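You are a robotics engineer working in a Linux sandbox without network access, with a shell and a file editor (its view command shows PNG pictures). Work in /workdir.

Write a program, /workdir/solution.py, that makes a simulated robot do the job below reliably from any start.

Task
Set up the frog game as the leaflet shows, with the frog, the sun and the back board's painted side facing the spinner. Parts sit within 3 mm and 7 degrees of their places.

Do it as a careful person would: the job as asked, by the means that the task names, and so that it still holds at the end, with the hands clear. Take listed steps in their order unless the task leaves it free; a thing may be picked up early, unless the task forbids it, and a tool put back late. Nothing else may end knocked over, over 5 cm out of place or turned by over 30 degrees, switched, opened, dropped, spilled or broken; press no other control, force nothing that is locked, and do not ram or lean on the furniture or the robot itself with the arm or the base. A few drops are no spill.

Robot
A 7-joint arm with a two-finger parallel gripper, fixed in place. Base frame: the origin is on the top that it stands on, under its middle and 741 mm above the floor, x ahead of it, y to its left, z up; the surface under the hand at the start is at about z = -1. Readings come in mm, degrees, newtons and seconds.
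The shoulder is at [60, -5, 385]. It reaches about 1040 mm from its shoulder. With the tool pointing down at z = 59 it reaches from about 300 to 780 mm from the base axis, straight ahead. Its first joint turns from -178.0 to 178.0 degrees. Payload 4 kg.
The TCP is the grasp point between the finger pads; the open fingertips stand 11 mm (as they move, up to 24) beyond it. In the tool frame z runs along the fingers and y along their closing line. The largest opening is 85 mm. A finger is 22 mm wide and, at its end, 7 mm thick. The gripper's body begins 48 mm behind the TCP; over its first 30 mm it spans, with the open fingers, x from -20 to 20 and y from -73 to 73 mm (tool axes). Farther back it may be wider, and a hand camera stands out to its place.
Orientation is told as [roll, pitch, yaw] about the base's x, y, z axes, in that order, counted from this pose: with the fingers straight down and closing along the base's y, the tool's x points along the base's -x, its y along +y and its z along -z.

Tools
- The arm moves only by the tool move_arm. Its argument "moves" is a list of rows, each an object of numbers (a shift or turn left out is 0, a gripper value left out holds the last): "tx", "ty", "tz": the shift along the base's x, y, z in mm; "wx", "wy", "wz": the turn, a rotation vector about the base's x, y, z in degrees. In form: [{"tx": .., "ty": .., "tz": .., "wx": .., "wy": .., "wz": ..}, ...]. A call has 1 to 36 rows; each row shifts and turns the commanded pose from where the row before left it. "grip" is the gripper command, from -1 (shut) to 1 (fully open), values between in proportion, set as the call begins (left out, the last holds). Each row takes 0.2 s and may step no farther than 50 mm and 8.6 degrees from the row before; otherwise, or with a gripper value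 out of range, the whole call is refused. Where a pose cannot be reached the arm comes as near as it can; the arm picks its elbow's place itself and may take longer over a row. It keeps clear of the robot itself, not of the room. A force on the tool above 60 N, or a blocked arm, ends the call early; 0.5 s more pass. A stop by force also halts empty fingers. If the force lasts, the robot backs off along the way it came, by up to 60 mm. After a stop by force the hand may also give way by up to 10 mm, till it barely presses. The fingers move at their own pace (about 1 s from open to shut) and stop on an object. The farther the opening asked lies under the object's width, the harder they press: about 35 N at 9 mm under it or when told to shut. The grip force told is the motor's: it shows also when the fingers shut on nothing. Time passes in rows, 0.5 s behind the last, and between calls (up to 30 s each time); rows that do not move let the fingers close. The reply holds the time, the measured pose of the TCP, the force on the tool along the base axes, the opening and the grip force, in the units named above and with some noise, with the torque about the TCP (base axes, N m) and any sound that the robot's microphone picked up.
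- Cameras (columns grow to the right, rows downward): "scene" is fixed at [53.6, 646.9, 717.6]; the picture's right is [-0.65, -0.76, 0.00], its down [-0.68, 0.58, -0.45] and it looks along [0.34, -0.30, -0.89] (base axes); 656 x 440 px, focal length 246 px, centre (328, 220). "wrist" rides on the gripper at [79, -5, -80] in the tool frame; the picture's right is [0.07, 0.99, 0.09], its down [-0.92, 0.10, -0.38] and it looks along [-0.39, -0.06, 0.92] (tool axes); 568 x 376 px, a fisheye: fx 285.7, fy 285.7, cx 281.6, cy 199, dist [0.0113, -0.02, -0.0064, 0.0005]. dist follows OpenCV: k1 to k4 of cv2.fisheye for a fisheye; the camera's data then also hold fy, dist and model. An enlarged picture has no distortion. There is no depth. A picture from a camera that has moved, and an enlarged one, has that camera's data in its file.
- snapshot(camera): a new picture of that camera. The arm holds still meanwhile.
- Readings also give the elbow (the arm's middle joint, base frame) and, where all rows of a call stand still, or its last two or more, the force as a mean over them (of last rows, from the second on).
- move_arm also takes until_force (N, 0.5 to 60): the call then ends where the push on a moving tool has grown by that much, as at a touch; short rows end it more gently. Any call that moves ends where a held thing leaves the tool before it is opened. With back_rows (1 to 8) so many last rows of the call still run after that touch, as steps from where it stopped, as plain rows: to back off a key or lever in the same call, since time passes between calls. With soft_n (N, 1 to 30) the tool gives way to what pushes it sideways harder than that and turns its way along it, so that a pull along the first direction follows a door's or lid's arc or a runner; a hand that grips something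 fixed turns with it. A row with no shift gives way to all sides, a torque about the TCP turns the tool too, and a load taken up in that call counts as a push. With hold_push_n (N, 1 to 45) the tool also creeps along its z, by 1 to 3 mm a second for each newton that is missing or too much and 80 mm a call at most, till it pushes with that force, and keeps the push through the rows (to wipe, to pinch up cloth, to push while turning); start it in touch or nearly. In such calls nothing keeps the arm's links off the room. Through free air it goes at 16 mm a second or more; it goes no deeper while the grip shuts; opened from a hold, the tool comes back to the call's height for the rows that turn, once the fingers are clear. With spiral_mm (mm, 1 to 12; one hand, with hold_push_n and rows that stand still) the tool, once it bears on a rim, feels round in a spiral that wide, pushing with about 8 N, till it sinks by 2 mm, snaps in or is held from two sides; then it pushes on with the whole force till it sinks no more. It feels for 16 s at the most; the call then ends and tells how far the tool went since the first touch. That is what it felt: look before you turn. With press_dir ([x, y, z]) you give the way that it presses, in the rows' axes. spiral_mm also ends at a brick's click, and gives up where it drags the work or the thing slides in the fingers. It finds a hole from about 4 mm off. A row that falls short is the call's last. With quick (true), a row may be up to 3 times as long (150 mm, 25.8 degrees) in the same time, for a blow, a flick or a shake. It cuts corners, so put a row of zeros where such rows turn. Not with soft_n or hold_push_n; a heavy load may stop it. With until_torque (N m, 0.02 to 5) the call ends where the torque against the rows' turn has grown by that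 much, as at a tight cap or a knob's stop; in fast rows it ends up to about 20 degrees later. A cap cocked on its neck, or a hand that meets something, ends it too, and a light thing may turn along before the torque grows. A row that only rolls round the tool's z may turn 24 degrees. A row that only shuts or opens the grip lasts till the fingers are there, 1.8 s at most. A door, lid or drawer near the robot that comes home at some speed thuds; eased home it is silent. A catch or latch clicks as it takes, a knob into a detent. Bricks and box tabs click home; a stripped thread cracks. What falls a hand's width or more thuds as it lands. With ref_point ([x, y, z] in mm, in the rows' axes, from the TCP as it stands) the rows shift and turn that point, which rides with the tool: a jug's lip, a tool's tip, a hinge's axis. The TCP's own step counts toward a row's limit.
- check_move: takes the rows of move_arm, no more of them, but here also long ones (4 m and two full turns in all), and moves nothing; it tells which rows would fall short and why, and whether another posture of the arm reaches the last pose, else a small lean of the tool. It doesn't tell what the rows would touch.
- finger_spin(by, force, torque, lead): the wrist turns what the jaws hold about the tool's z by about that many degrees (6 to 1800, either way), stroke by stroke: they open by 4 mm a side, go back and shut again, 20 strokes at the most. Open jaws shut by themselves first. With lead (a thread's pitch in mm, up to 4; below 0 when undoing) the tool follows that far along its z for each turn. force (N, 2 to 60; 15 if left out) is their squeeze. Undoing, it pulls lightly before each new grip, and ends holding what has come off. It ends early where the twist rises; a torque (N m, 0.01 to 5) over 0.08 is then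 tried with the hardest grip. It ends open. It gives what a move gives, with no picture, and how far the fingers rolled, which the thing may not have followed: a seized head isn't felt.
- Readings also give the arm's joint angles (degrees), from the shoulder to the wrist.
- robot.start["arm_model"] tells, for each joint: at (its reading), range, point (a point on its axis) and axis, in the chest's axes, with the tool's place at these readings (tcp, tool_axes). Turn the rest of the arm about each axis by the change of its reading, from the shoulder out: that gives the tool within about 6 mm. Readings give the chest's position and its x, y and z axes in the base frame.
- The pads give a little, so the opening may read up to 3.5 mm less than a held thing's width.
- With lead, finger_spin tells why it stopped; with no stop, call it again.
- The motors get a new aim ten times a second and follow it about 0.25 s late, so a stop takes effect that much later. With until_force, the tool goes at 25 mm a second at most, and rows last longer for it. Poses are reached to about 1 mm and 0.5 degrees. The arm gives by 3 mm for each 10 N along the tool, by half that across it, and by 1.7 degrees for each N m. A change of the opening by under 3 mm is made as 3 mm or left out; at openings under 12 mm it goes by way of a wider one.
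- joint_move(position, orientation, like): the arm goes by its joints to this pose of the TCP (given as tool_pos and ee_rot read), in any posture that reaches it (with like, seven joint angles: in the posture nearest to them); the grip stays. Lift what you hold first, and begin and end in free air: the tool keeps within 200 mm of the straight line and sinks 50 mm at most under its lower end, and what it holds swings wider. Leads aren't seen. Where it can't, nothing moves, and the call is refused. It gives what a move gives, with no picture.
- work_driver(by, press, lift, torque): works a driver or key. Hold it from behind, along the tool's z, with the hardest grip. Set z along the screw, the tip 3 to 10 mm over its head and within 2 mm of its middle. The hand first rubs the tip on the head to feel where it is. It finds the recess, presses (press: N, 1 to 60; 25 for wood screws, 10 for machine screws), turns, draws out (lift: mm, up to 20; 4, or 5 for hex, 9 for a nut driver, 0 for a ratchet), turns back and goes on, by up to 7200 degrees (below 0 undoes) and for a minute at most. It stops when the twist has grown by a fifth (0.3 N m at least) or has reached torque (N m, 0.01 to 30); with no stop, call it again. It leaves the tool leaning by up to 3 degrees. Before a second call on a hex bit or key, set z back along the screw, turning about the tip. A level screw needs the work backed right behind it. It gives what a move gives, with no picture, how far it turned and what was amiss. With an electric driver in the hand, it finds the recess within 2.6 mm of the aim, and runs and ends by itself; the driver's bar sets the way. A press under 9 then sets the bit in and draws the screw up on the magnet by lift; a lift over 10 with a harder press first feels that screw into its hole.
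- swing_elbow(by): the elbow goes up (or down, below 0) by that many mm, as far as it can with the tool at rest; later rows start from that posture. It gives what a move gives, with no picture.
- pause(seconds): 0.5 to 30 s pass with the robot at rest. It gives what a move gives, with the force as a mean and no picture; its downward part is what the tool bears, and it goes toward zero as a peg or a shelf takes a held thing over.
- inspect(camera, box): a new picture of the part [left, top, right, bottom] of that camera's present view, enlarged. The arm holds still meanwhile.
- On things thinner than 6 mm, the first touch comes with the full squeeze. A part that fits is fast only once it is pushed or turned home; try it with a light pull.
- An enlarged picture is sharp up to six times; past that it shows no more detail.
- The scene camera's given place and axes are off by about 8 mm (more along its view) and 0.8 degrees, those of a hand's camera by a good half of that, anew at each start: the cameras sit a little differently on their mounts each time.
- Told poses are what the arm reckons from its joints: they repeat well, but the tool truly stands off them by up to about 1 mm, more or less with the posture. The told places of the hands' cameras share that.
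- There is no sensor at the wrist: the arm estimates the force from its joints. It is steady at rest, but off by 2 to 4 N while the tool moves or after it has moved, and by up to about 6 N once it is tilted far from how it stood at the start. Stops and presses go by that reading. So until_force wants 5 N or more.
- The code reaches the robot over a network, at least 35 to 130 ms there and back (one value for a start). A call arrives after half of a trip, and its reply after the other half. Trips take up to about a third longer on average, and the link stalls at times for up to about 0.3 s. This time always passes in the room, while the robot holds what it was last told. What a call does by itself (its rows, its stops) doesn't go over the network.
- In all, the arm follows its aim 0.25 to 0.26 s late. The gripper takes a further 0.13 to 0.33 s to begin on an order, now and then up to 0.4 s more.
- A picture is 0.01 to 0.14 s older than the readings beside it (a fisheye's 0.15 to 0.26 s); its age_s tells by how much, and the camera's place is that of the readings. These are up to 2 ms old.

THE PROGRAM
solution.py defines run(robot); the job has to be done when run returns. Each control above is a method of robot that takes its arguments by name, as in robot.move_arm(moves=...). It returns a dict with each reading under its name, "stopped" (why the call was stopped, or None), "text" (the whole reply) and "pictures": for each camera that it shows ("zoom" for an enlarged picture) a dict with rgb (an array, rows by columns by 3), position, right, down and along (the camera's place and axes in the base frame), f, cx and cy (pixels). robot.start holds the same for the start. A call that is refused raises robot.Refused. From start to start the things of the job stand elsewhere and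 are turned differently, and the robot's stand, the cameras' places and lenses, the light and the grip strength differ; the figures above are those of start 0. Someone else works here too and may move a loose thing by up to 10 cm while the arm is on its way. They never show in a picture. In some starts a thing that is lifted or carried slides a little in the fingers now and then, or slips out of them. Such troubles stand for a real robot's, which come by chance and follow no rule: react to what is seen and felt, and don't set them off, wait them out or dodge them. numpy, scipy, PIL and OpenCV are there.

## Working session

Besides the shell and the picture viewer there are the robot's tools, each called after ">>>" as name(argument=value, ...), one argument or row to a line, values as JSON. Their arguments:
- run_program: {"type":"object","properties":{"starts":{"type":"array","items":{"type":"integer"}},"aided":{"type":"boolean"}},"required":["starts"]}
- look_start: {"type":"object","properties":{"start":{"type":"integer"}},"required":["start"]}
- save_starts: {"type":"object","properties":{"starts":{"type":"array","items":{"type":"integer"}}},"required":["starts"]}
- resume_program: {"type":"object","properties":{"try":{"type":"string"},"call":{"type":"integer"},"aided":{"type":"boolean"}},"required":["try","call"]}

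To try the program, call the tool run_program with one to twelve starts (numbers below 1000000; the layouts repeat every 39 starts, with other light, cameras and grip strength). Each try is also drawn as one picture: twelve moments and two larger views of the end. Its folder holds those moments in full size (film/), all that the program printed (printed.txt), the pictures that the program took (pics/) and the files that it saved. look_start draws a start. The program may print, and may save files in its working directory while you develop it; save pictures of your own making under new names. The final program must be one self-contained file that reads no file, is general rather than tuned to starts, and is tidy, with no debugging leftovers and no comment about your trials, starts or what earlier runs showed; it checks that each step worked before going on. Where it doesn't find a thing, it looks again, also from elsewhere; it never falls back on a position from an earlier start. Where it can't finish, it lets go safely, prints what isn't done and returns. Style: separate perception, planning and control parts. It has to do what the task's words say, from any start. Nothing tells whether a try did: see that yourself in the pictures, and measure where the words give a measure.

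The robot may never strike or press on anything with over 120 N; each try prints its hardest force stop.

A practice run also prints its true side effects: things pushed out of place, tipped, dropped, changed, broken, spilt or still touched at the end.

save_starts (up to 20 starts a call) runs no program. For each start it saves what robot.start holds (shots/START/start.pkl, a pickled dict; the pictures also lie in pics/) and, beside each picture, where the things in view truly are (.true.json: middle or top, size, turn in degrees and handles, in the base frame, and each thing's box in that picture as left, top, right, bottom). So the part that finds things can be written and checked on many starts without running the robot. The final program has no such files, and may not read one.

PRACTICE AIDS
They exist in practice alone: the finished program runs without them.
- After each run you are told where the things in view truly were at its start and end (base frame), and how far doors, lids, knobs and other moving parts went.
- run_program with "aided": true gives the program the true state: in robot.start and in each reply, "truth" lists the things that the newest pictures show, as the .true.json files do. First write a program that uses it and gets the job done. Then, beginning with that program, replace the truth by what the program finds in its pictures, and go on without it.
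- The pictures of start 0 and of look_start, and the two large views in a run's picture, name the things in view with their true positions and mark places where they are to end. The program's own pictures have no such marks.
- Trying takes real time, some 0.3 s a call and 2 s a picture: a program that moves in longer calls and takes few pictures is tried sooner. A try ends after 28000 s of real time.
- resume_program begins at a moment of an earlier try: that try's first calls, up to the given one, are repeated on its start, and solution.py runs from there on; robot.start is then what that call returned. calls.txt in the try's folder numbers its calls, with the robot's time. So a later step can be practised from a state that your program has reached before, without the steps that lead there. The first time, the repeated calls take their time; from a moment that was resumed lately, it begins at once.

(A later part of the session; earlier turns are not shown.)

>>> run_program(
  starts=[2001,2002,2003,2004,2005,2006,2007,2008,2009,2010,2011,2012],
)

```text
start 2001: the program ran to its end; ended at 526 s after 398 calls; force stops 0; side effects: none; picture: runs/028_start2001/film.png
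truly, at the start (base frame, mm): frog game deck middle [429.0, 161.0, 28.0], turned -124.0 degrees; spinner post middle [646.0, 389.0, 29.0], turned 56.0 degrees; spinner post middle [304.0, -12.0, 29.0], turned 45.0 degrees; spinner middle [204.0, -17.0, 30.0], turned -57.0 degrees; bridge middle [535.0, 459.0, 30.0], turned 146.0 degrees; bridge middle [483.0, 384.0, 30.0], turned -34.0 degrees; brass frog middle [593.0, 321.0, 34.0], turned 146.0 degrees; painted back board middle [241.0, -104.0, 54.0], turned -34.0 degrees; sun face middle [342.0, -61.0, 49.0], turned 62.0 degrees; frog board middle [567.0, 381.0, 8.0], turned -124.0 degrees
truly, at the end (base frame, mm): frog game deck middle [429.0, 161.0, 28.0], turned -124.0 degrees; spinner post middle [360.0, 167.0, 68.0], turned 55.0 degrees; spinner post middle [398.0, 222.0, 68.0], turned 55.0 degrees; spinner middle [380.0, 195.0, 84.0], turned 55.0 degrees; bridge middle [337.0, 115.0, 69.0], turned 56.0 degrees; bridge middle [439.0, 264.0, 69.0], turned -124.0 degrees; brass frog middle [444.0, 151.0, 73.0], turned -124.0 degrees; painted back board middle [499.0, 114.0, 93.0], turned -124.0 degrees; sun face middle [498.0, 113.0, 164.0], turned -124.0 degrees; frog board middle [567.0, 381.0, 8.0], turned -124.0 degrees; spinner board middle [276.0, -54.0, 14.0], turned -124.0 degrees
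The frog game is set up.

start 2002: the program ran to its end; ended at 600 s after 461 calls; force stops 0; side effects: none; picture: runs/028_start2002/film.png
truly, at the start (base frame, mm): frog game deck middle [500.0, 209.0, 19.0], turned -122.0 degrees; spinner post middle [734.0, 448.0, 20.0], turned -126.0 degrees; spinner post middle [364.0, 77.0, 20.0], turned -140.0 degrees; spinner middle [338.0, 135.0, 21.0], turned -52.0 degrees; bridge middle [642.0, 527.0, 21.0], turned 134.0 degrees; bridge middle [585.0, 466.0, 21.0], turned -43.0 degrees; brass frog middle [677.0, 394.0, 24.0], turned 140.0 degrees; painted back board middle [304.0, -5.0, 43.0], turned -36.0 degrees; sun face middle [428.0, -5.0, 38.0], turned 70.0 degrees; frog game leaflet middle [718.0, 99.0, 126.0], turned -128.0 degrees; spinner board middle [337.0, 40.0, 7.0], turned -126.0 degrees
truly, at the end (base frame, mm): frog game deck middle [500.0, 209.0, 19.0], turned -122.0 degrees; spinner post middle [437.0, 214.0, 56.0], turned -122.0 degrees; spinner post middle [470.0, 265.0, 56.0], turned -122.0 degrees; spinner middle [453.0, 238.0, 70.0], turned 58.0 degrees; bridge middle [417.0, 165.0, 57.0], turned -123.0 degrees; bridge middle [505.0, 304.0, 57.0], turned -122.0 degrees; brass frog middle [514.0, 201.0, 61.0], turned -122.0 degrees; painted back board middle [565.0, 169.0, 79.0], turned -122.0 degrees; sun face middle [565.0, 169.0, 144.0], turned -122.0 degrees; spinner board middle [337.0, 40.0, 7.0], turned -126.0 degrees; frog board middle [661.0, 452.0, 1.0], turned -133.0 degrees
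spinner: it has moved; trying again.
The frog game is set up.

start 2003: the program ran to its end; ended at 517 s after 391 calls; force stops 0; side effects: none; picture: runs/028_start2003/film.png
truly, at the start (base frame, mm): frog game deck middle [479.0, 179.0, 26.0], turned -121.0 degrees; spinner post middle [703.0, 419.0, 27.0], turned -115.0 degrees; spinner post middle [381.0, 13.0, 27.0], turned 51.0 degrees; spinner middle [337.0, -29.0, 28.0], turned -50.0 degrees; bridge middle [586.0, 479.0, 28.0], turned 151.0 degrees; bridge middle [540.0, 399.0, 28.0], turned -29.0 degrees; brass frog middle [656.0, 346.0, 32.0], turned 151.0 degrees; painted back board middle [327.0, -85.0, 52.0], turned -29.0 degrees; sun face middle [416.0, -39.0, 47.0], turned -106.0 degrees; frog board middle [625.0, 404.0, 6.0], turned -119.0 degrees
truly, at the end (base frame, mm): frog game deck middle [479.0, 179.0, 26.0], turned -121.0 degrees; spinner post middle [409.0, 182.0, 66.0], turned 59.0 degrees; spinner post middle [444.0, 240.0, 66.0], turned 59.0 degrees; spinner middle [426.0, 211.0, 82.0], turned 59.0 degrees; bridge middle [389.0, 128.0, 68.0], turned 59.0 degrees; bridge middle [482.0, 283.0, 68.0], turned -121.0 degrees; brass frog middle [495.0, 169.0, 72.0], turned -121.0 degrees; painted back board middle [552.0, 136.0, 92.0], turned -121.0 degrees; sun face middle [553.0, 137.0, 163.0], turned -121.0 degrees; frog board middle [625.0, 404.0, 6.0], turned -119.0 degrees; spinner board middle [356.0, -32.0, 12.0], turned -119.0 degrees
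The frog game is set up.

start 2004: the program ran to its end; ended at 505 s after 366 calls; force stops 0; side effects: none; picture: runs/028_start2004/film.png
truly, at the start (base frame, mm): frog game deck middle [540.0, 147.0, 19.0], turned -125.0 degrees; spinner post middle [762.0, 358.0, 20.0], turned 49.0 degrees; spinner post middle [416.0, -32.0, 20.0], turned 136.0 degrees; spinner middle [377.0, -56.0, 21.0], turned 122.0 degrees; bridge middle [661.0, 439.0, 21.0], turned 139.0 degrees; bridge middle [602.0, 372.0, 21.0], turned -41.0 degrees; brass frog middle [703.0, 297.0, 25.0], turned 134.0 degrees; painted back board middle [341.0, -111.0, 44.0], turned -44.0 degrees; sun face middle [444.0, -98.0, 39.0], turned 47.0 degrees; frog game leaflet middle [688.0, -82.0, 124.0], turned -127.0 degrees; spinner board middle [382.0, -68.0, 6.0], turned -134.0 degrees
truly, at the end (base frame, mm): frog game deck middle [540.0, 147.0, 19.0], turned -125.0 degrees; spinner post middle [473.0, 154.0, 58.0], turned 55.0 degrees; spinner post middle [510.0, 208.0, 58.0], turned -125.0 degrees; spinner middle [491.0, 182.0, 74.0], turned -125.0 degrees; bridge middle [449.0, 104.0, 60.0], turned -125.0 degrees; bridge middle [551.0, 248.0, 60.0], turned -125.0 degrees; brass frog middle [556.0, 137.0, 63.0], turned -125.0 degrees; painted back board middle [607.0, 100.0, 83.0], turned -125.0 degrees; sun face middle [608.0, 99.0, 153.0], turned -125.0 degrees; frog board middle [684.0, 359.0, -1.0], turned -131.0 degrees
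The frog game is set up.

start 2005: the program ran to its end; ended at 543 s after 426 calls; force stops 0; side effects: none; picture: runs/028_start2005/film.png
truly, at the start (base frame, mm): frog game deck middle [505.0, -32.0, 21.0], turned -146.0 degrees; spinner post middle [796.0, 99.0, 22.0], turned 32.0 degrees; spinner post middle [318.0, -134.0, 22.0], turned -53.0 degrees; spinner middle [261.0, -60.0, 24.0], turned -120.0 degrees; bridge middle [718.0, 213.0, 24.0], turned 122.0 degrees; bridge middle [637.0, 162.0, 24.0], turned -58.0 degrees; brass frog middle [716.0, 55.0, 28.0], turned 122.0 degrees; painted back board middle [218.0, -195.0, 49.0], turned -59.0 degrees; sun face middle [344.0, -218.0, 43.0], turned 31.0 degrees; frog game leaflet middle [596.0, -276.0, 125.0], turned -149.0 degrees; frog board middle [717.0, 124.0, 1.0], turned -148.0 degrees
truly, at the end (base frame, mm): frog game deck middle [505.0, -32.0, 21.0], turned -146.0 degrees; spinner post middle [440.0, 1.0, 64.0], turned 34.0 degrees; spinner post middle [499.0, 41.0, 64.0], turned 34.0 degrees; spinner middle [471.0, 21.0, 80.0], turned -146.0 degrees; bridge middle [396.0, -41.0, 65.0], turned 34.0 degrees; bridge middle [553.0, 65.0, 65.0], turned -146.0 degrees; brass frog middle [516.0, -48.0, 69.0], turned -146.0 degrees; painted back board middle [554.0, -105.0, 90.0], turned -146.0 degrees; sun face middle [554.0, -105.0, 164.0], turned -146.0 degrees; spinner board middle [273.0, -162.0, 8.0], turned -149.0 degrees; frog game leaflet middle [596.0, -276.0, 125.0], turned -149.0 degrees
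The frog game is set up.

start 2006: the program ran to its end; ended at 495 s after 358 calls; force stops 0; side effects: none; picture: runs/028_start2006/film.png
truly, at the start (base frame, mm): frog game deck middle [363.0, 399.0, 20.0], turned -93.0 degrees; spinner post middle [426.0, 702.0, 21.0], turned 85.0 degrees; spinner post middle [335.0, 186.0, 21.0], turned -19.0 degrees; spinner middle [247.0, 179.0, 22.0], turned -6.0 degrees; bridge middle [289.0, 709.0, 22.0], turned 175.0 degrees; bridge middle [281.0, 615.0, 22.0], turned -5.0 degrees; brass frog middle [413.0, 613.0, 26.0], turned 175.0 degrees; painted back board middle [309.0, 73.0, 48.0], turned -13.0 degrees; sun face middle [395.0, 160.0, 42.0], turned 75.0 degrees; frog game leaflet middle [602.0, 304.0, 124.0], turned -94.0 degrees; spinner board middle [323.0, 135.0, 6.0], turned -103.0 degrees
truly, at the end (base frame, mm): frog game deck middle [363.0, 400.0, 20.0], turned -93.0 degrees; spinner post middle [298.0, 368.0, 62.0], turned 87.0 degrees; spinner post middle [302.0, 439.0, 62.0], turned 87.0 degrees; spinner middle [299.0, 403.0, 79.0], turned 87.0 degrees; bridge middle [305.0, 309.0, 64.0], turned -93.0 degrees; bridge middle [316.0, 496.0, 64.0], turned -94.0 degrees; brass frog middle [383.0, 398.0, 68.0], turned -94.0 degrees; painted back board middle [451.0, 395.0, 89.0], turned -94.0 degrees; sun face middle [451.0, 395.0, 162.0], turned -94.0 degrees; frog board middle [359.0, 655.0, -1.0], turned -95.0 degrees; spinner board middle [323.0, 135.0, 6.0], turned -103.0 degrees
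The frog game is set up.

start 2007: the program ran to its end; ended at 551 s after 428 calls; force stops 0; side effects: none; picture: runs/028_start2007/film.png
truly, at the start (base frame, mm): frog game deck middle [460.0, 44.0, 18.0], turned -137.0 degrees; spinner post middle [723.0, 227.0, 19.0], turned 45.0 degrees; spinner post middle [297.0, -109.0, 19.0], turned 18.0 degrees; spinner middle [227.0, -113.0, 21.0], turned -95.0 degrees; bridge middle [629.0, 316.0, 21.0], turned 135.0 degrees; bridge middle [565.0, 253.0, 21.0], turned -45.0 degrees; brass frog middle [659.0, 171.0, 24.0], turned 135.0 degrees; painted back board middle [203.0, -165.0, 44.0], turned -60.0 degrees; sun face middle [301.0, -205.0, 39.0], turned 46.0 degrees; frog game leaflet middle [648.0, -123.0, 124.0], turned -139.0 degrees; frog board middle [646.0, 234.0, -1.0], turned -135.0 degrees; spinner board middle [254.0, -135.0, 5.0], turned -150.0 degrees
truly, at the end (base frame, mm): frog game deck middle [460.0, 44.0, 18.0], turned -137.0 degrees; spinner post middle [395.0, 65.0, 58.0], turned 44.0 degrees; spinner post middle [443.0, 111.0, 58.0], turned 44.0 degrees; spinner middle [419.0, 88.0, 74.0], turned 44.0 degrees; bridge middle [361.0, 19.0, 59.0], turned 44.0 degrees; bridge middle [490.0, 141.0, 59.0], turned -137.0 degrees; brass frog middle [472.0, 31.0, 63.0], turned -136.0 degrees; painted back board middle [518.0, -16.0, 83.0], turned -137.0 degrees; sun face middle [518.0, -16.0, 153.0], turned -136.0 degrees; frog board middle [646.0, 234.0, -1.0], turned -135.0 degrees; frog game leaflet middle [648.0, -123.0, 124.0], turned -139.0 degrees; spinner board middle [254.0, -135.0, 5.0], turned -150.0 degrees
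The frog game is set up.

start 2008: the program ran to its end; ended at 494 s after 366 calls; force stops 0; side effects: none; picture: runs/028_start2008/film.png
truly, at the start (base frame, mm): frog game deck middle [481.0, 48.0, 20.0], turned -122.0 degrees; spinner post middle [710.0, 266.0, 21.0], turned 50.0 degrees; spinner post middle [317.0, -85.0, 21.0], turned 137.0 degrees; spinner middle [232.0, -55.0, 23.0], turned 64.0 degrees; bridge middle [606.0, 347.0, 23.0], turned 140.0 degrees; bridge middle [547.0, 278.0, 23.0], turned -40.0 degrees; brass frog middle [650.0, 204.0, 26.0], turned 140.0 degrees; painted back board middle [249.0, -173.0, 47.0], turned -38.0 degrees; sun face middle [367.0, -129.0, 41.0], turned 70.0 degrees; frog game leaflet middle [660.0, -135.0, 125.0], turned -129.0 degrees; spinner board middle [286.0, -125.0, 7.0], turned -128.0 degrees
truly, at the end (base frame, mm): frog game deck middle [481.0, 48.0, 20.0], turned -122.0 degrees; spinner post middle [412.0, 52.0, 61.0], turned 58.0 degrees; spinner post middle [448.0, 109.0, 61.0], turned -122.0 degrees; spinner middle [430.0, 80.0, 77.0], turned 58.0 degrees; bridge middle [391.0, -1.0, 62.0], turned 58.0 degrees; bridge middle [486.0, 151.0, 62.0], turned -122.0 degrees; brass frog middle [498.0, 38.0, 66.0], turned -122.0 degrees; painted back board middle [553.0, 3.0, 86.0], turned -123.0 degrees; sun face middle [553.0, 3.0, 157.0], turned -122.0 degrees; frog board middle [631.0, 267.0, 1.0], turned -130.0 degrees; spinner board middle [286.0, -125.0, 7.0], turned -128.0 degrees
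The frog game is set up.

start 2009: the program ran to its end; ended at 463 s after 352 calls; force stops 0; side effects: none; picture: runs/028_start2009/film.png
truly, at the start (base frame, mm): frog game deck middle [499.0, -21.0, 18.0], turned -144.0 degrees; spinner post middle [812.0, 128.0, 19.0], turned 38.0 degrees; spinner post middle [326.0, -135.0, 19.0], turned -50.0 degrees; spinner middle [279.0, -97.0, 20.0], turned 79.0 degrees; bridge middle [729.0, 227.0, 20.0], turned 128.0 degrees; bridge middle [658.0, 172.0, 20.0], turned -52.0 degrees; brass frog middle [742.0, 80.0, 24.0], turned 128.0 degrees; painted back board middle [241.0, -204.0, 44.0], turned -51.0 degrees; sun face middle [351.0, -198.0, 38.0], turned 32.0 degrees
truly, at the end (base frame, mm): frog game deck middle [499.0, -21.0, 18.0], turned -144.0 degrees; spinner post middle [437.0, 8.0, 58.0], turned 36.0 degrees; spinner post middle [490.0, 46.0, 58.0], turned 36.0 degrees; spinner middle [464.0, 27.0, 73.0], turned 36.0 degrees; bridge middle [398.0, -33.0, 59.0], turned 36.0 degrees; bridge middle [541.0, 71.0, 59.0], turned -144.0 degrees; brass frog middle [510.0, -35.0, 63.0], turned -144.0 degrees; painted back board middle [548.0, -88.0, 83.0], turned -144.0 degrees; sun face middle [548.0, -88.0, 152.0], turned -144.0 degrees; spinner board middle [288.0, -167.0, 5.0], turned -141.0 degrees; frog board middle [736.0, 145.0, -2.0], turned -142.0 degrees
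The frog game is set up.

start 2010: the program ran to its end; ended at 475 s after 372 calls; force stops 0; side effects: none; picture: runs/028_start2010/film.png
truly, at the start (base frame, mm): frog game deck middle [363.0, 388.0, 22.0], turned -104.0 degrees; spinner post middle [491.0, 679.0, 23.0], turned -94.0 degrees; spinner post middle [316.0, 191.0, 23.0], turned 165.0 degrees; spinner middle [262.0, 153.0, 24.0], turned 143.0 degrees; bridge middle [354.0, 708.0, 24.0], turned 166.0 degrees; bridge middle [331.0, 614.0, 24.0], turned -14.0 degrees; brass frog middle [464.0, 592.0, 28.0], turned -16.0 degrees; painted back board middle [286.0, 77.0, 50.0], turned -15.0 degrees; sun face middle [384.0, 157.0, 44.0], turned -124.0 degrees; frog game leaflet middle [608.0, 303.0, 125.0], turned -100.0 degrees; spinner board middle [303.0, 139.0, 8.0], turned -105.0 degrees
truly, at the end (base frame, mm): frog game deck middle [363.0, 388.0, 22.0], turned -104.0 degrees; spinner post middle [292.0, 369.0, 65.0], turned -104.0 degrees; spinner post middle [310.0, 438.0, 65.0], turned -104.0 degrees; spinner middle [300.0, 403.0, 82.0], turned -104.0 degrees; bridge middle [288.0, 308.0, 66.0], turned -104.0 degrees; bridge middle [333.0, 494.0, 66.0], turned -104.0 degrees; brass frog middle [381.0, 384.0, 70.0], turned -104.0 degrees; painted back board middle [449.0, 367.0, 92.0], turned -104.0 degrees; sun face middle [450.0, 366.0, 167.0], turned -104.0 degrees; spinner board middle [303.0, 139.0, 8.0], turned -105.0 degrees; frog board middle [416.0, 642.0, 1.0], turned -104.0 degrees
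The frog game is set up.

start 2011: the program ran to its end; ended at 605 s after 476 calls; force stops 0; side effects: none; picture: runs/028_start2011/film.png
truly, at the start (base frame, mm): frog game deck middle [558.0, 97.0, 26.0], turned -142.0 degrees; spinner post middle [807.0, 288.0, 27.0], turned 43.0 degrees; spinner post middle [402.0, -24.0, 27.0], turned -126.0 degrees; spinner middle [323.0, 1.0, 29.0], turned 54.0 degrees; bridge middle [716.0, 376.0, 28.0], turned 133.0 degrees; bridge middle [653.0, 316.0, 28.0], turned -47.0 degrees; brass frog middle [743.0, 234.0, 32.0], turned 133.0 degrees; painted back board middle [327.0, -100.0, 52.0], turned -44.0 degrees; sun face middle [424.0, -104.0, 46.0], turned 44.0 degrees; spinner board middle [368.0, -59.0, 14.0], turned -134.0 degrees; frog game leaflet middle [712.0, -85.0, 132.0], turned -132.0 degrees; frog board middle [731.0, 297.0, 7.0], turned -137.0 degrees
truly, at the end (base frame, mm): frog game deck middle [558.0, 97.0, 26.0], turned -142.0 degrees; spinner post middle [497.0, 122.0, 65.0], turned 38.0 degrees; spinner post middle [548.0, 163.0, 65.0], turned -142.0 degrees; spinner middle [521.0, 143.0, 80.0], turned -142.0 degrees; bridge middle [460.0, 82.0, 66.0], turned -142.0 degrees; bridge middle [597.0, 189.0, 66.0], turned -142.0 degrees; brass frog middle [569.0, 83.0, 70.0], turned -142.0 degrees; painted back board middle [608.0, 33.0, 90.0], turned -142.0 degrees; sun face middle [609.0, 33.0, 157.0], turned -142.0 degrees; spinner board middle [368.0, -59.0, 14.0], turned -134.0 degrees; frog board middle [731.0, 297.0, 7.0], turned -137.0 degrees; frog game leaflet middle [712.0, -85.0, 132.0], turned -132.0 degrees
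spinner: it slipped out of the fingers; trying again.
spinner: it has moved; trying again.
The frog game is set up.

start 2012: the program ran to its end; ended at 472 s after 367 calls; force stops 0; side effects: none; picture: runs/028_start2012/film.png
truly, at the start (base frame, mm): frog game deck middle [492.0, 156.0, 24.0], turned -120.0 degrees; spinner post middle [692.0, 374.0, 25.0], turned -118.0 degrees; spinner post middle [347.0, -45.0, 25.0], turned 139.0 degrees; spinner middle [288.0, -33.0, 27.0], turned 79.0 degrees; bridge middle [585.0, 437.0, 26.0], turned 147.0 degrees; bridge middle [539.0, 365.0, 26.0], turned -33.0 degrees; brass frog middle [644.0, 309.0, 30.0], turned 147.0 degrees; painted back board middle [287.0, -130.0, 49.0], turned -35.0 degrees; sun face middle [411.0, -111.0, 44.0], turned 68.0 degrees
truly, at the end (base frame, mm): frog game deck middle [492.0, 156.0, 24.0], turned -120.0 degrees; spinner post middle [428.0, 156.0, 62.0], turned -120.0 degrees; spinner post middle [459.0, 211.0, 62.0], turned -120.0 degrees; spinner middle [443.0, 184.0, 77.0], turned 60.0 degrees; bridge middle [409.0, 107.0, 64.0], turned 60.0 degrees; bridge middle [494.0, 252.0, 64.0], turned -120.0 degrees; brass frog middle [506.0, 147.0, 67.0], turned -120.0 degrees; painted back board middle [561.0, 116.0, 86.0], turned -120.0 degrees; sun face middle [560.0, 116.0, 152.0], turned -120.0 degrees; frog board middle [618.0, 365.0, 6.0], turned -123.0 degrees; frog game leaflet middle [650.0, -50.0, 131.0], turned -122.0 degrees
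The frog game is set up.
```

```bash
cd /workdir && md5sum solution.py dev/clean_028.py && wc -l solution.py && ls runs | grep ^028 && ls runs/028_start2011 && cat runs/028_start2011/printed.txt && ls dev
```

```text
529c078e3ba611b0d47288ad88d8d569  solution.py
529c078e3ba611b0d47288ad88d8d569  dev/clean_028.py
2192 solution.py
028_start2001
028_start2002
028_start2003
028_start2004
028_start2005
028_start2006
028_start2007
028_start2008
028_start2009
028_start2010
028_start2011
028_start2012
calls.txt
film
film.png
pics
printed.txt
solution.py
spinner: it slipped out of the fingers; trying again.
spinner: it has moved; trying again.
The frog game is set up.
a.txt
b.txt
ba0.py
ba1.py
cal.pkl
chroma.pkl
clean_021.py
clean_028.py
collect.py
drop.py
ed.py
exp_arm.py
held.py
hooks.py
last.py
lib0.py
mc.py
mont.py
off.py
pic.py
poses.pkl
recs.py
rect.py
rel.py
seg.py
sheet.py
sheet0.png
sheet16.png
sheet24.png
sheet32.png
sheet8.png
st.sh
sum.sh
t1.py
t10.py
t11.py
t12.py
t13.py
t14.py
t15.py
t16.py
t17.py
t18.py
t19.py
t2.py
t20.py
t21.py
t22.py
t23.py
t24.py
t25.py
t26.py
t27.py
t28.py
t29.py
t3.py
t30.py
t31.py
t32.py
t4.py
t5.py
t6.py
t7.py
t8.py
t9.py
tr.py
v.png
```

View /workdir/runs/028_start2011/film.png

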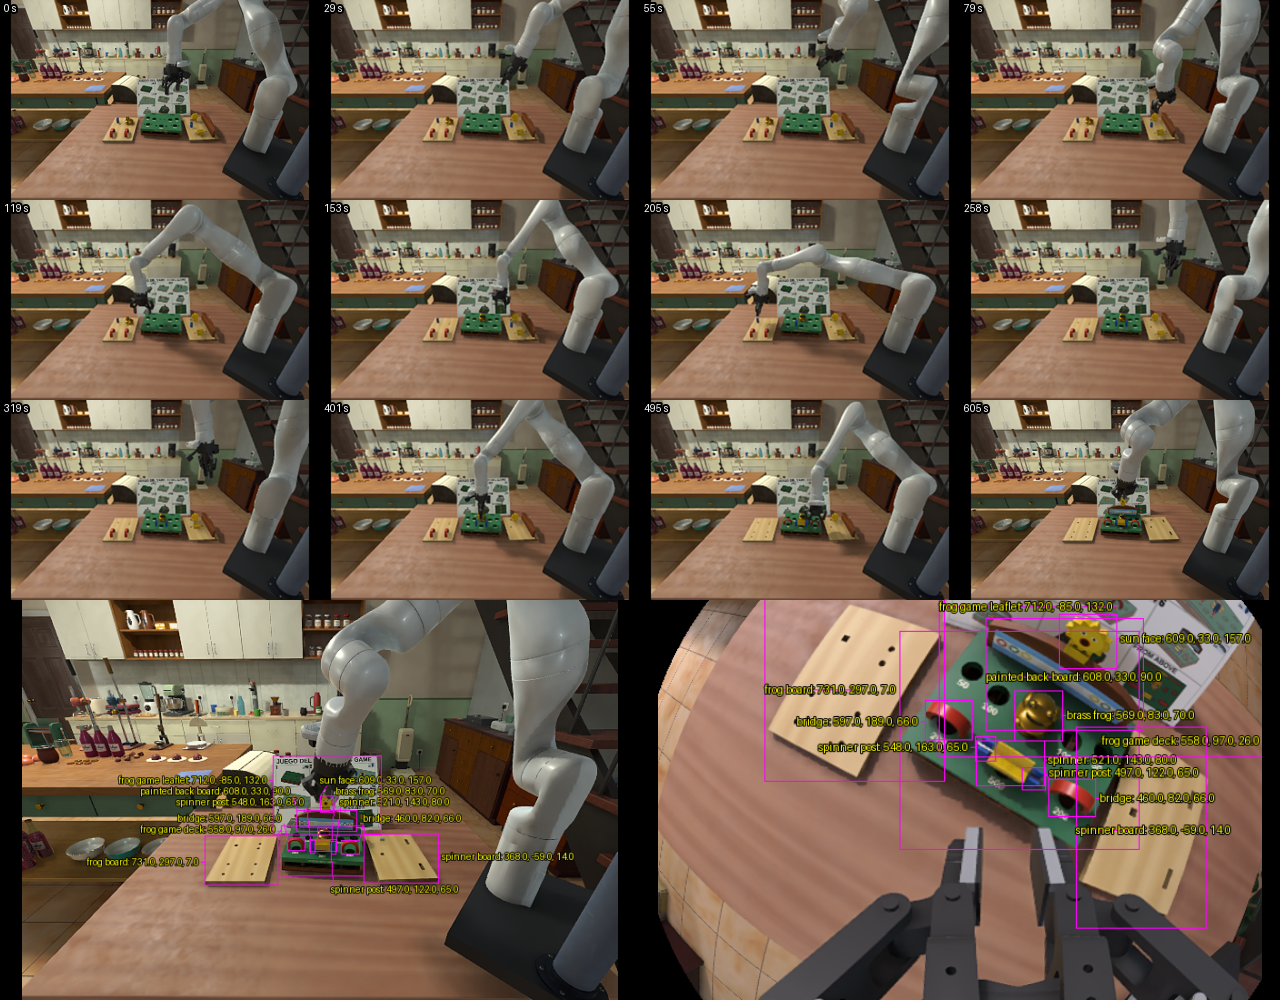

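```bash
cd /workdir && cat dev/rel.py | head -80; head -30 dev/a.txt; sed -n 1,140p solution.py
```

```text
# overlays of relocate calls: RUN:n:n ; green = edge found close, red = none
from off import *
ims=[]
def show(v,p,P,bl,text):
    i=img(v,text); pose=inverse(v.pose)@P; cnt=p.shape.unsunk if tilt_of(P)<30 else len(p.shape.pieces)
    pts,n=outline(p.shape,v,pose,cnt); rays=apply(pose,pts); dots(i,v.pixels(rays)[v.shows(rays,bl)],(0,0,255),2)
    e=part_edges(v,pose,.7,p,cnt,bl); r=apply(pose,e.points); m=np.abs(np.sum((v.pixels(r)-e.pixels)*e.normals,1))<np.maximum(1.2,.5*v.focal/r[:,2])
    return dots(i,v.pixels(r)[m],(0,255,0),2)
if __name__=='__main__':
  for a in sys.argv[1:]:
    run,*ns=a.split(':'); V,C=load2(run)
    for c in C:
        if c['kind']=='relocate' and str(c['n']) in ns:
            sc=scene_of(c); p=sc.parts[c['part']]; vs=[V[n] for n in c['views']]; q,P=relocate(p,vs,sc.blockers(p))
            ims+=[show(v,p,P,sc.blockers(p),f'{run} {c["n"]} q={q:.2f} was {c["q"]:.2f}') for v in vs]
  sheet(ims,4,.62)
127 L 19 tray rest 1 [-170.   75.   39.] gap 2 FAIL 1s
130 L 28 tray rest 0 [-219.   20.   32.] gap 40 FAIL 1s
frog ok 0.96 of 50 steps [ 0 16 32] t 1.2 4.0
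129 L 21 tray rest 2 [-184. -105.   39.] gap 22 OK g5:13:45/45>90 g5:4:6/8>90 g1:10:37/52>0 15s
left bridge ok 1.0 of 60 steps [ 0 36 23  1] t 2.3 21.0
"""Sets up the frog game in the leaflet's order: frog, posts, spinner, bridges, back board, sun.

Parts of this file: geometry, models, perception, planning, control, and the job itself.
Poses are 4 x 4 matrices, in mm; angles are in degrees.
"""
import collections
import contextlib
import functools
import heapq
import itertools
from dataclasses import dataclass, replace

import cv2
import numpy as np
from scipy.ndimage import gaussian_filter1d
from scipy.spatial import ConvexHull
from scipy.spatial.transform import Rotation


class StepFailed(Exception):
    """A step did not give the result that it should."""


class PartLost(StepFailed):
    """A part cannot be found or taken, so trying again is of no use."""


# ======================================================================================
# Geometry
# ======================================================================================

def shift(x=0.0, y=0.0, z=0.0):
    pose = np.eye(4)
    pose[:3, 3] = x, y, z
    return pose


def turn(x=0.0, y=0.0, z=0.0):
    """The turn by a rotation vector."""
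    pose = np.eye(4)
    pose[:3, :3] = cv2.Rodrigues(np.radians([float(x), float(y), float(z)]))[0]
    return pose


def nudge(six):
    """The pose made of a shift (three numbers) and a rotation vector (three more)."""
    pose = turn(*six[3:6])
    pose[:3, 3] = six[:3]
    return pose


def rotvec(pose):
    return Rotation.from_matrix(pose[:3, :3]).as_rotvec(degrees=True)


def inverse(pose):
    back = np.eye(4)
    back[:3, :3] = pose[:3, :3].T
    back[:3, 3] = -pose[:3, :3].T @ pose[:3, 3]
    return back


def apply(pose, points):
    return np.asarray(points, float) @ pose[:3, :3].T + pose[:3, 3]


def unit(vectors):
    vectors = np.asarray(vectors, float)
    return vectors / np.maximum(np.linalg.norm(vectors, axis=-1, keepdims=True), 1e-12)


def moved(pose, six):
    """The pose shifted along, and turned on the spot about, the axes that it is given in."""
    result = turn(*six[3:6]) @ pose
    result[:3, 3] = pose[:3, 3] + six[:3]
    return result


def raised(pose, height):
    return shift(z=height) @ pose


def difference(first, second):
    """Distance and angle between two poses."""
    between = inverse(first) @ second
    return np.linalg.norm(between[:3, 3]), np.linalg.norm(rotvec(between))


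def wrap(angle):
    return (angle + 180.0) % 360.0 - 180.0


def heading(vector):
    return np.degrees(np.arctan2(vector[1], vector[0]))


def angle_between(first, second):
    return np.degrees(np.arccos(np.clip(unit(first) @ unit(second), -1.0, 1.0)))


def swing(start, end):
    """The shortest turn that takes one direction into another."""
    axis = np.cross(start, end)
    if np.linalg.norm(axis) < 1e-9:
        axis = np.cross(start, [0.0, 1.0, 0.0] if abs(start[1]) < 0.9 else [1.0, 0.0, 0.0])
    return turn(*unit(axis) * angle_between(start, end))


def first_of(option):
    return option[0]


UP = np.array([0.0, 0.0, 1.0])
FINGERS_DOWN = turn(y=180)


# ======================================================================================
# Models: the game's pieces at their nominal size, and the hand
# ======================================================================================
# A part's origin is where it bears on its seat; z is up and its front looks along -y.

def box(xs, ys, zs, bevel=0.0):
    """Corners of a box between the given pairs of limits."""
    limits = np.sort(np.array([xs, ys, zs], float), axis=1)
    corners = []
    for axis in range(3 if bevel else 1):
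        inset = limits + [bevel, -bevel]
        inset[axis] = limits[axis]
        corners += itertools.product(*inset)
    return np.array(corners)


def both(half):
    return -half, half


def prism(outline, thickness):
    """An outline of (x, z) pairs, drawn out along y."""
    return np.array([(x, y, z) for x, z in outline for y in both(thickness / 2)], float)
```

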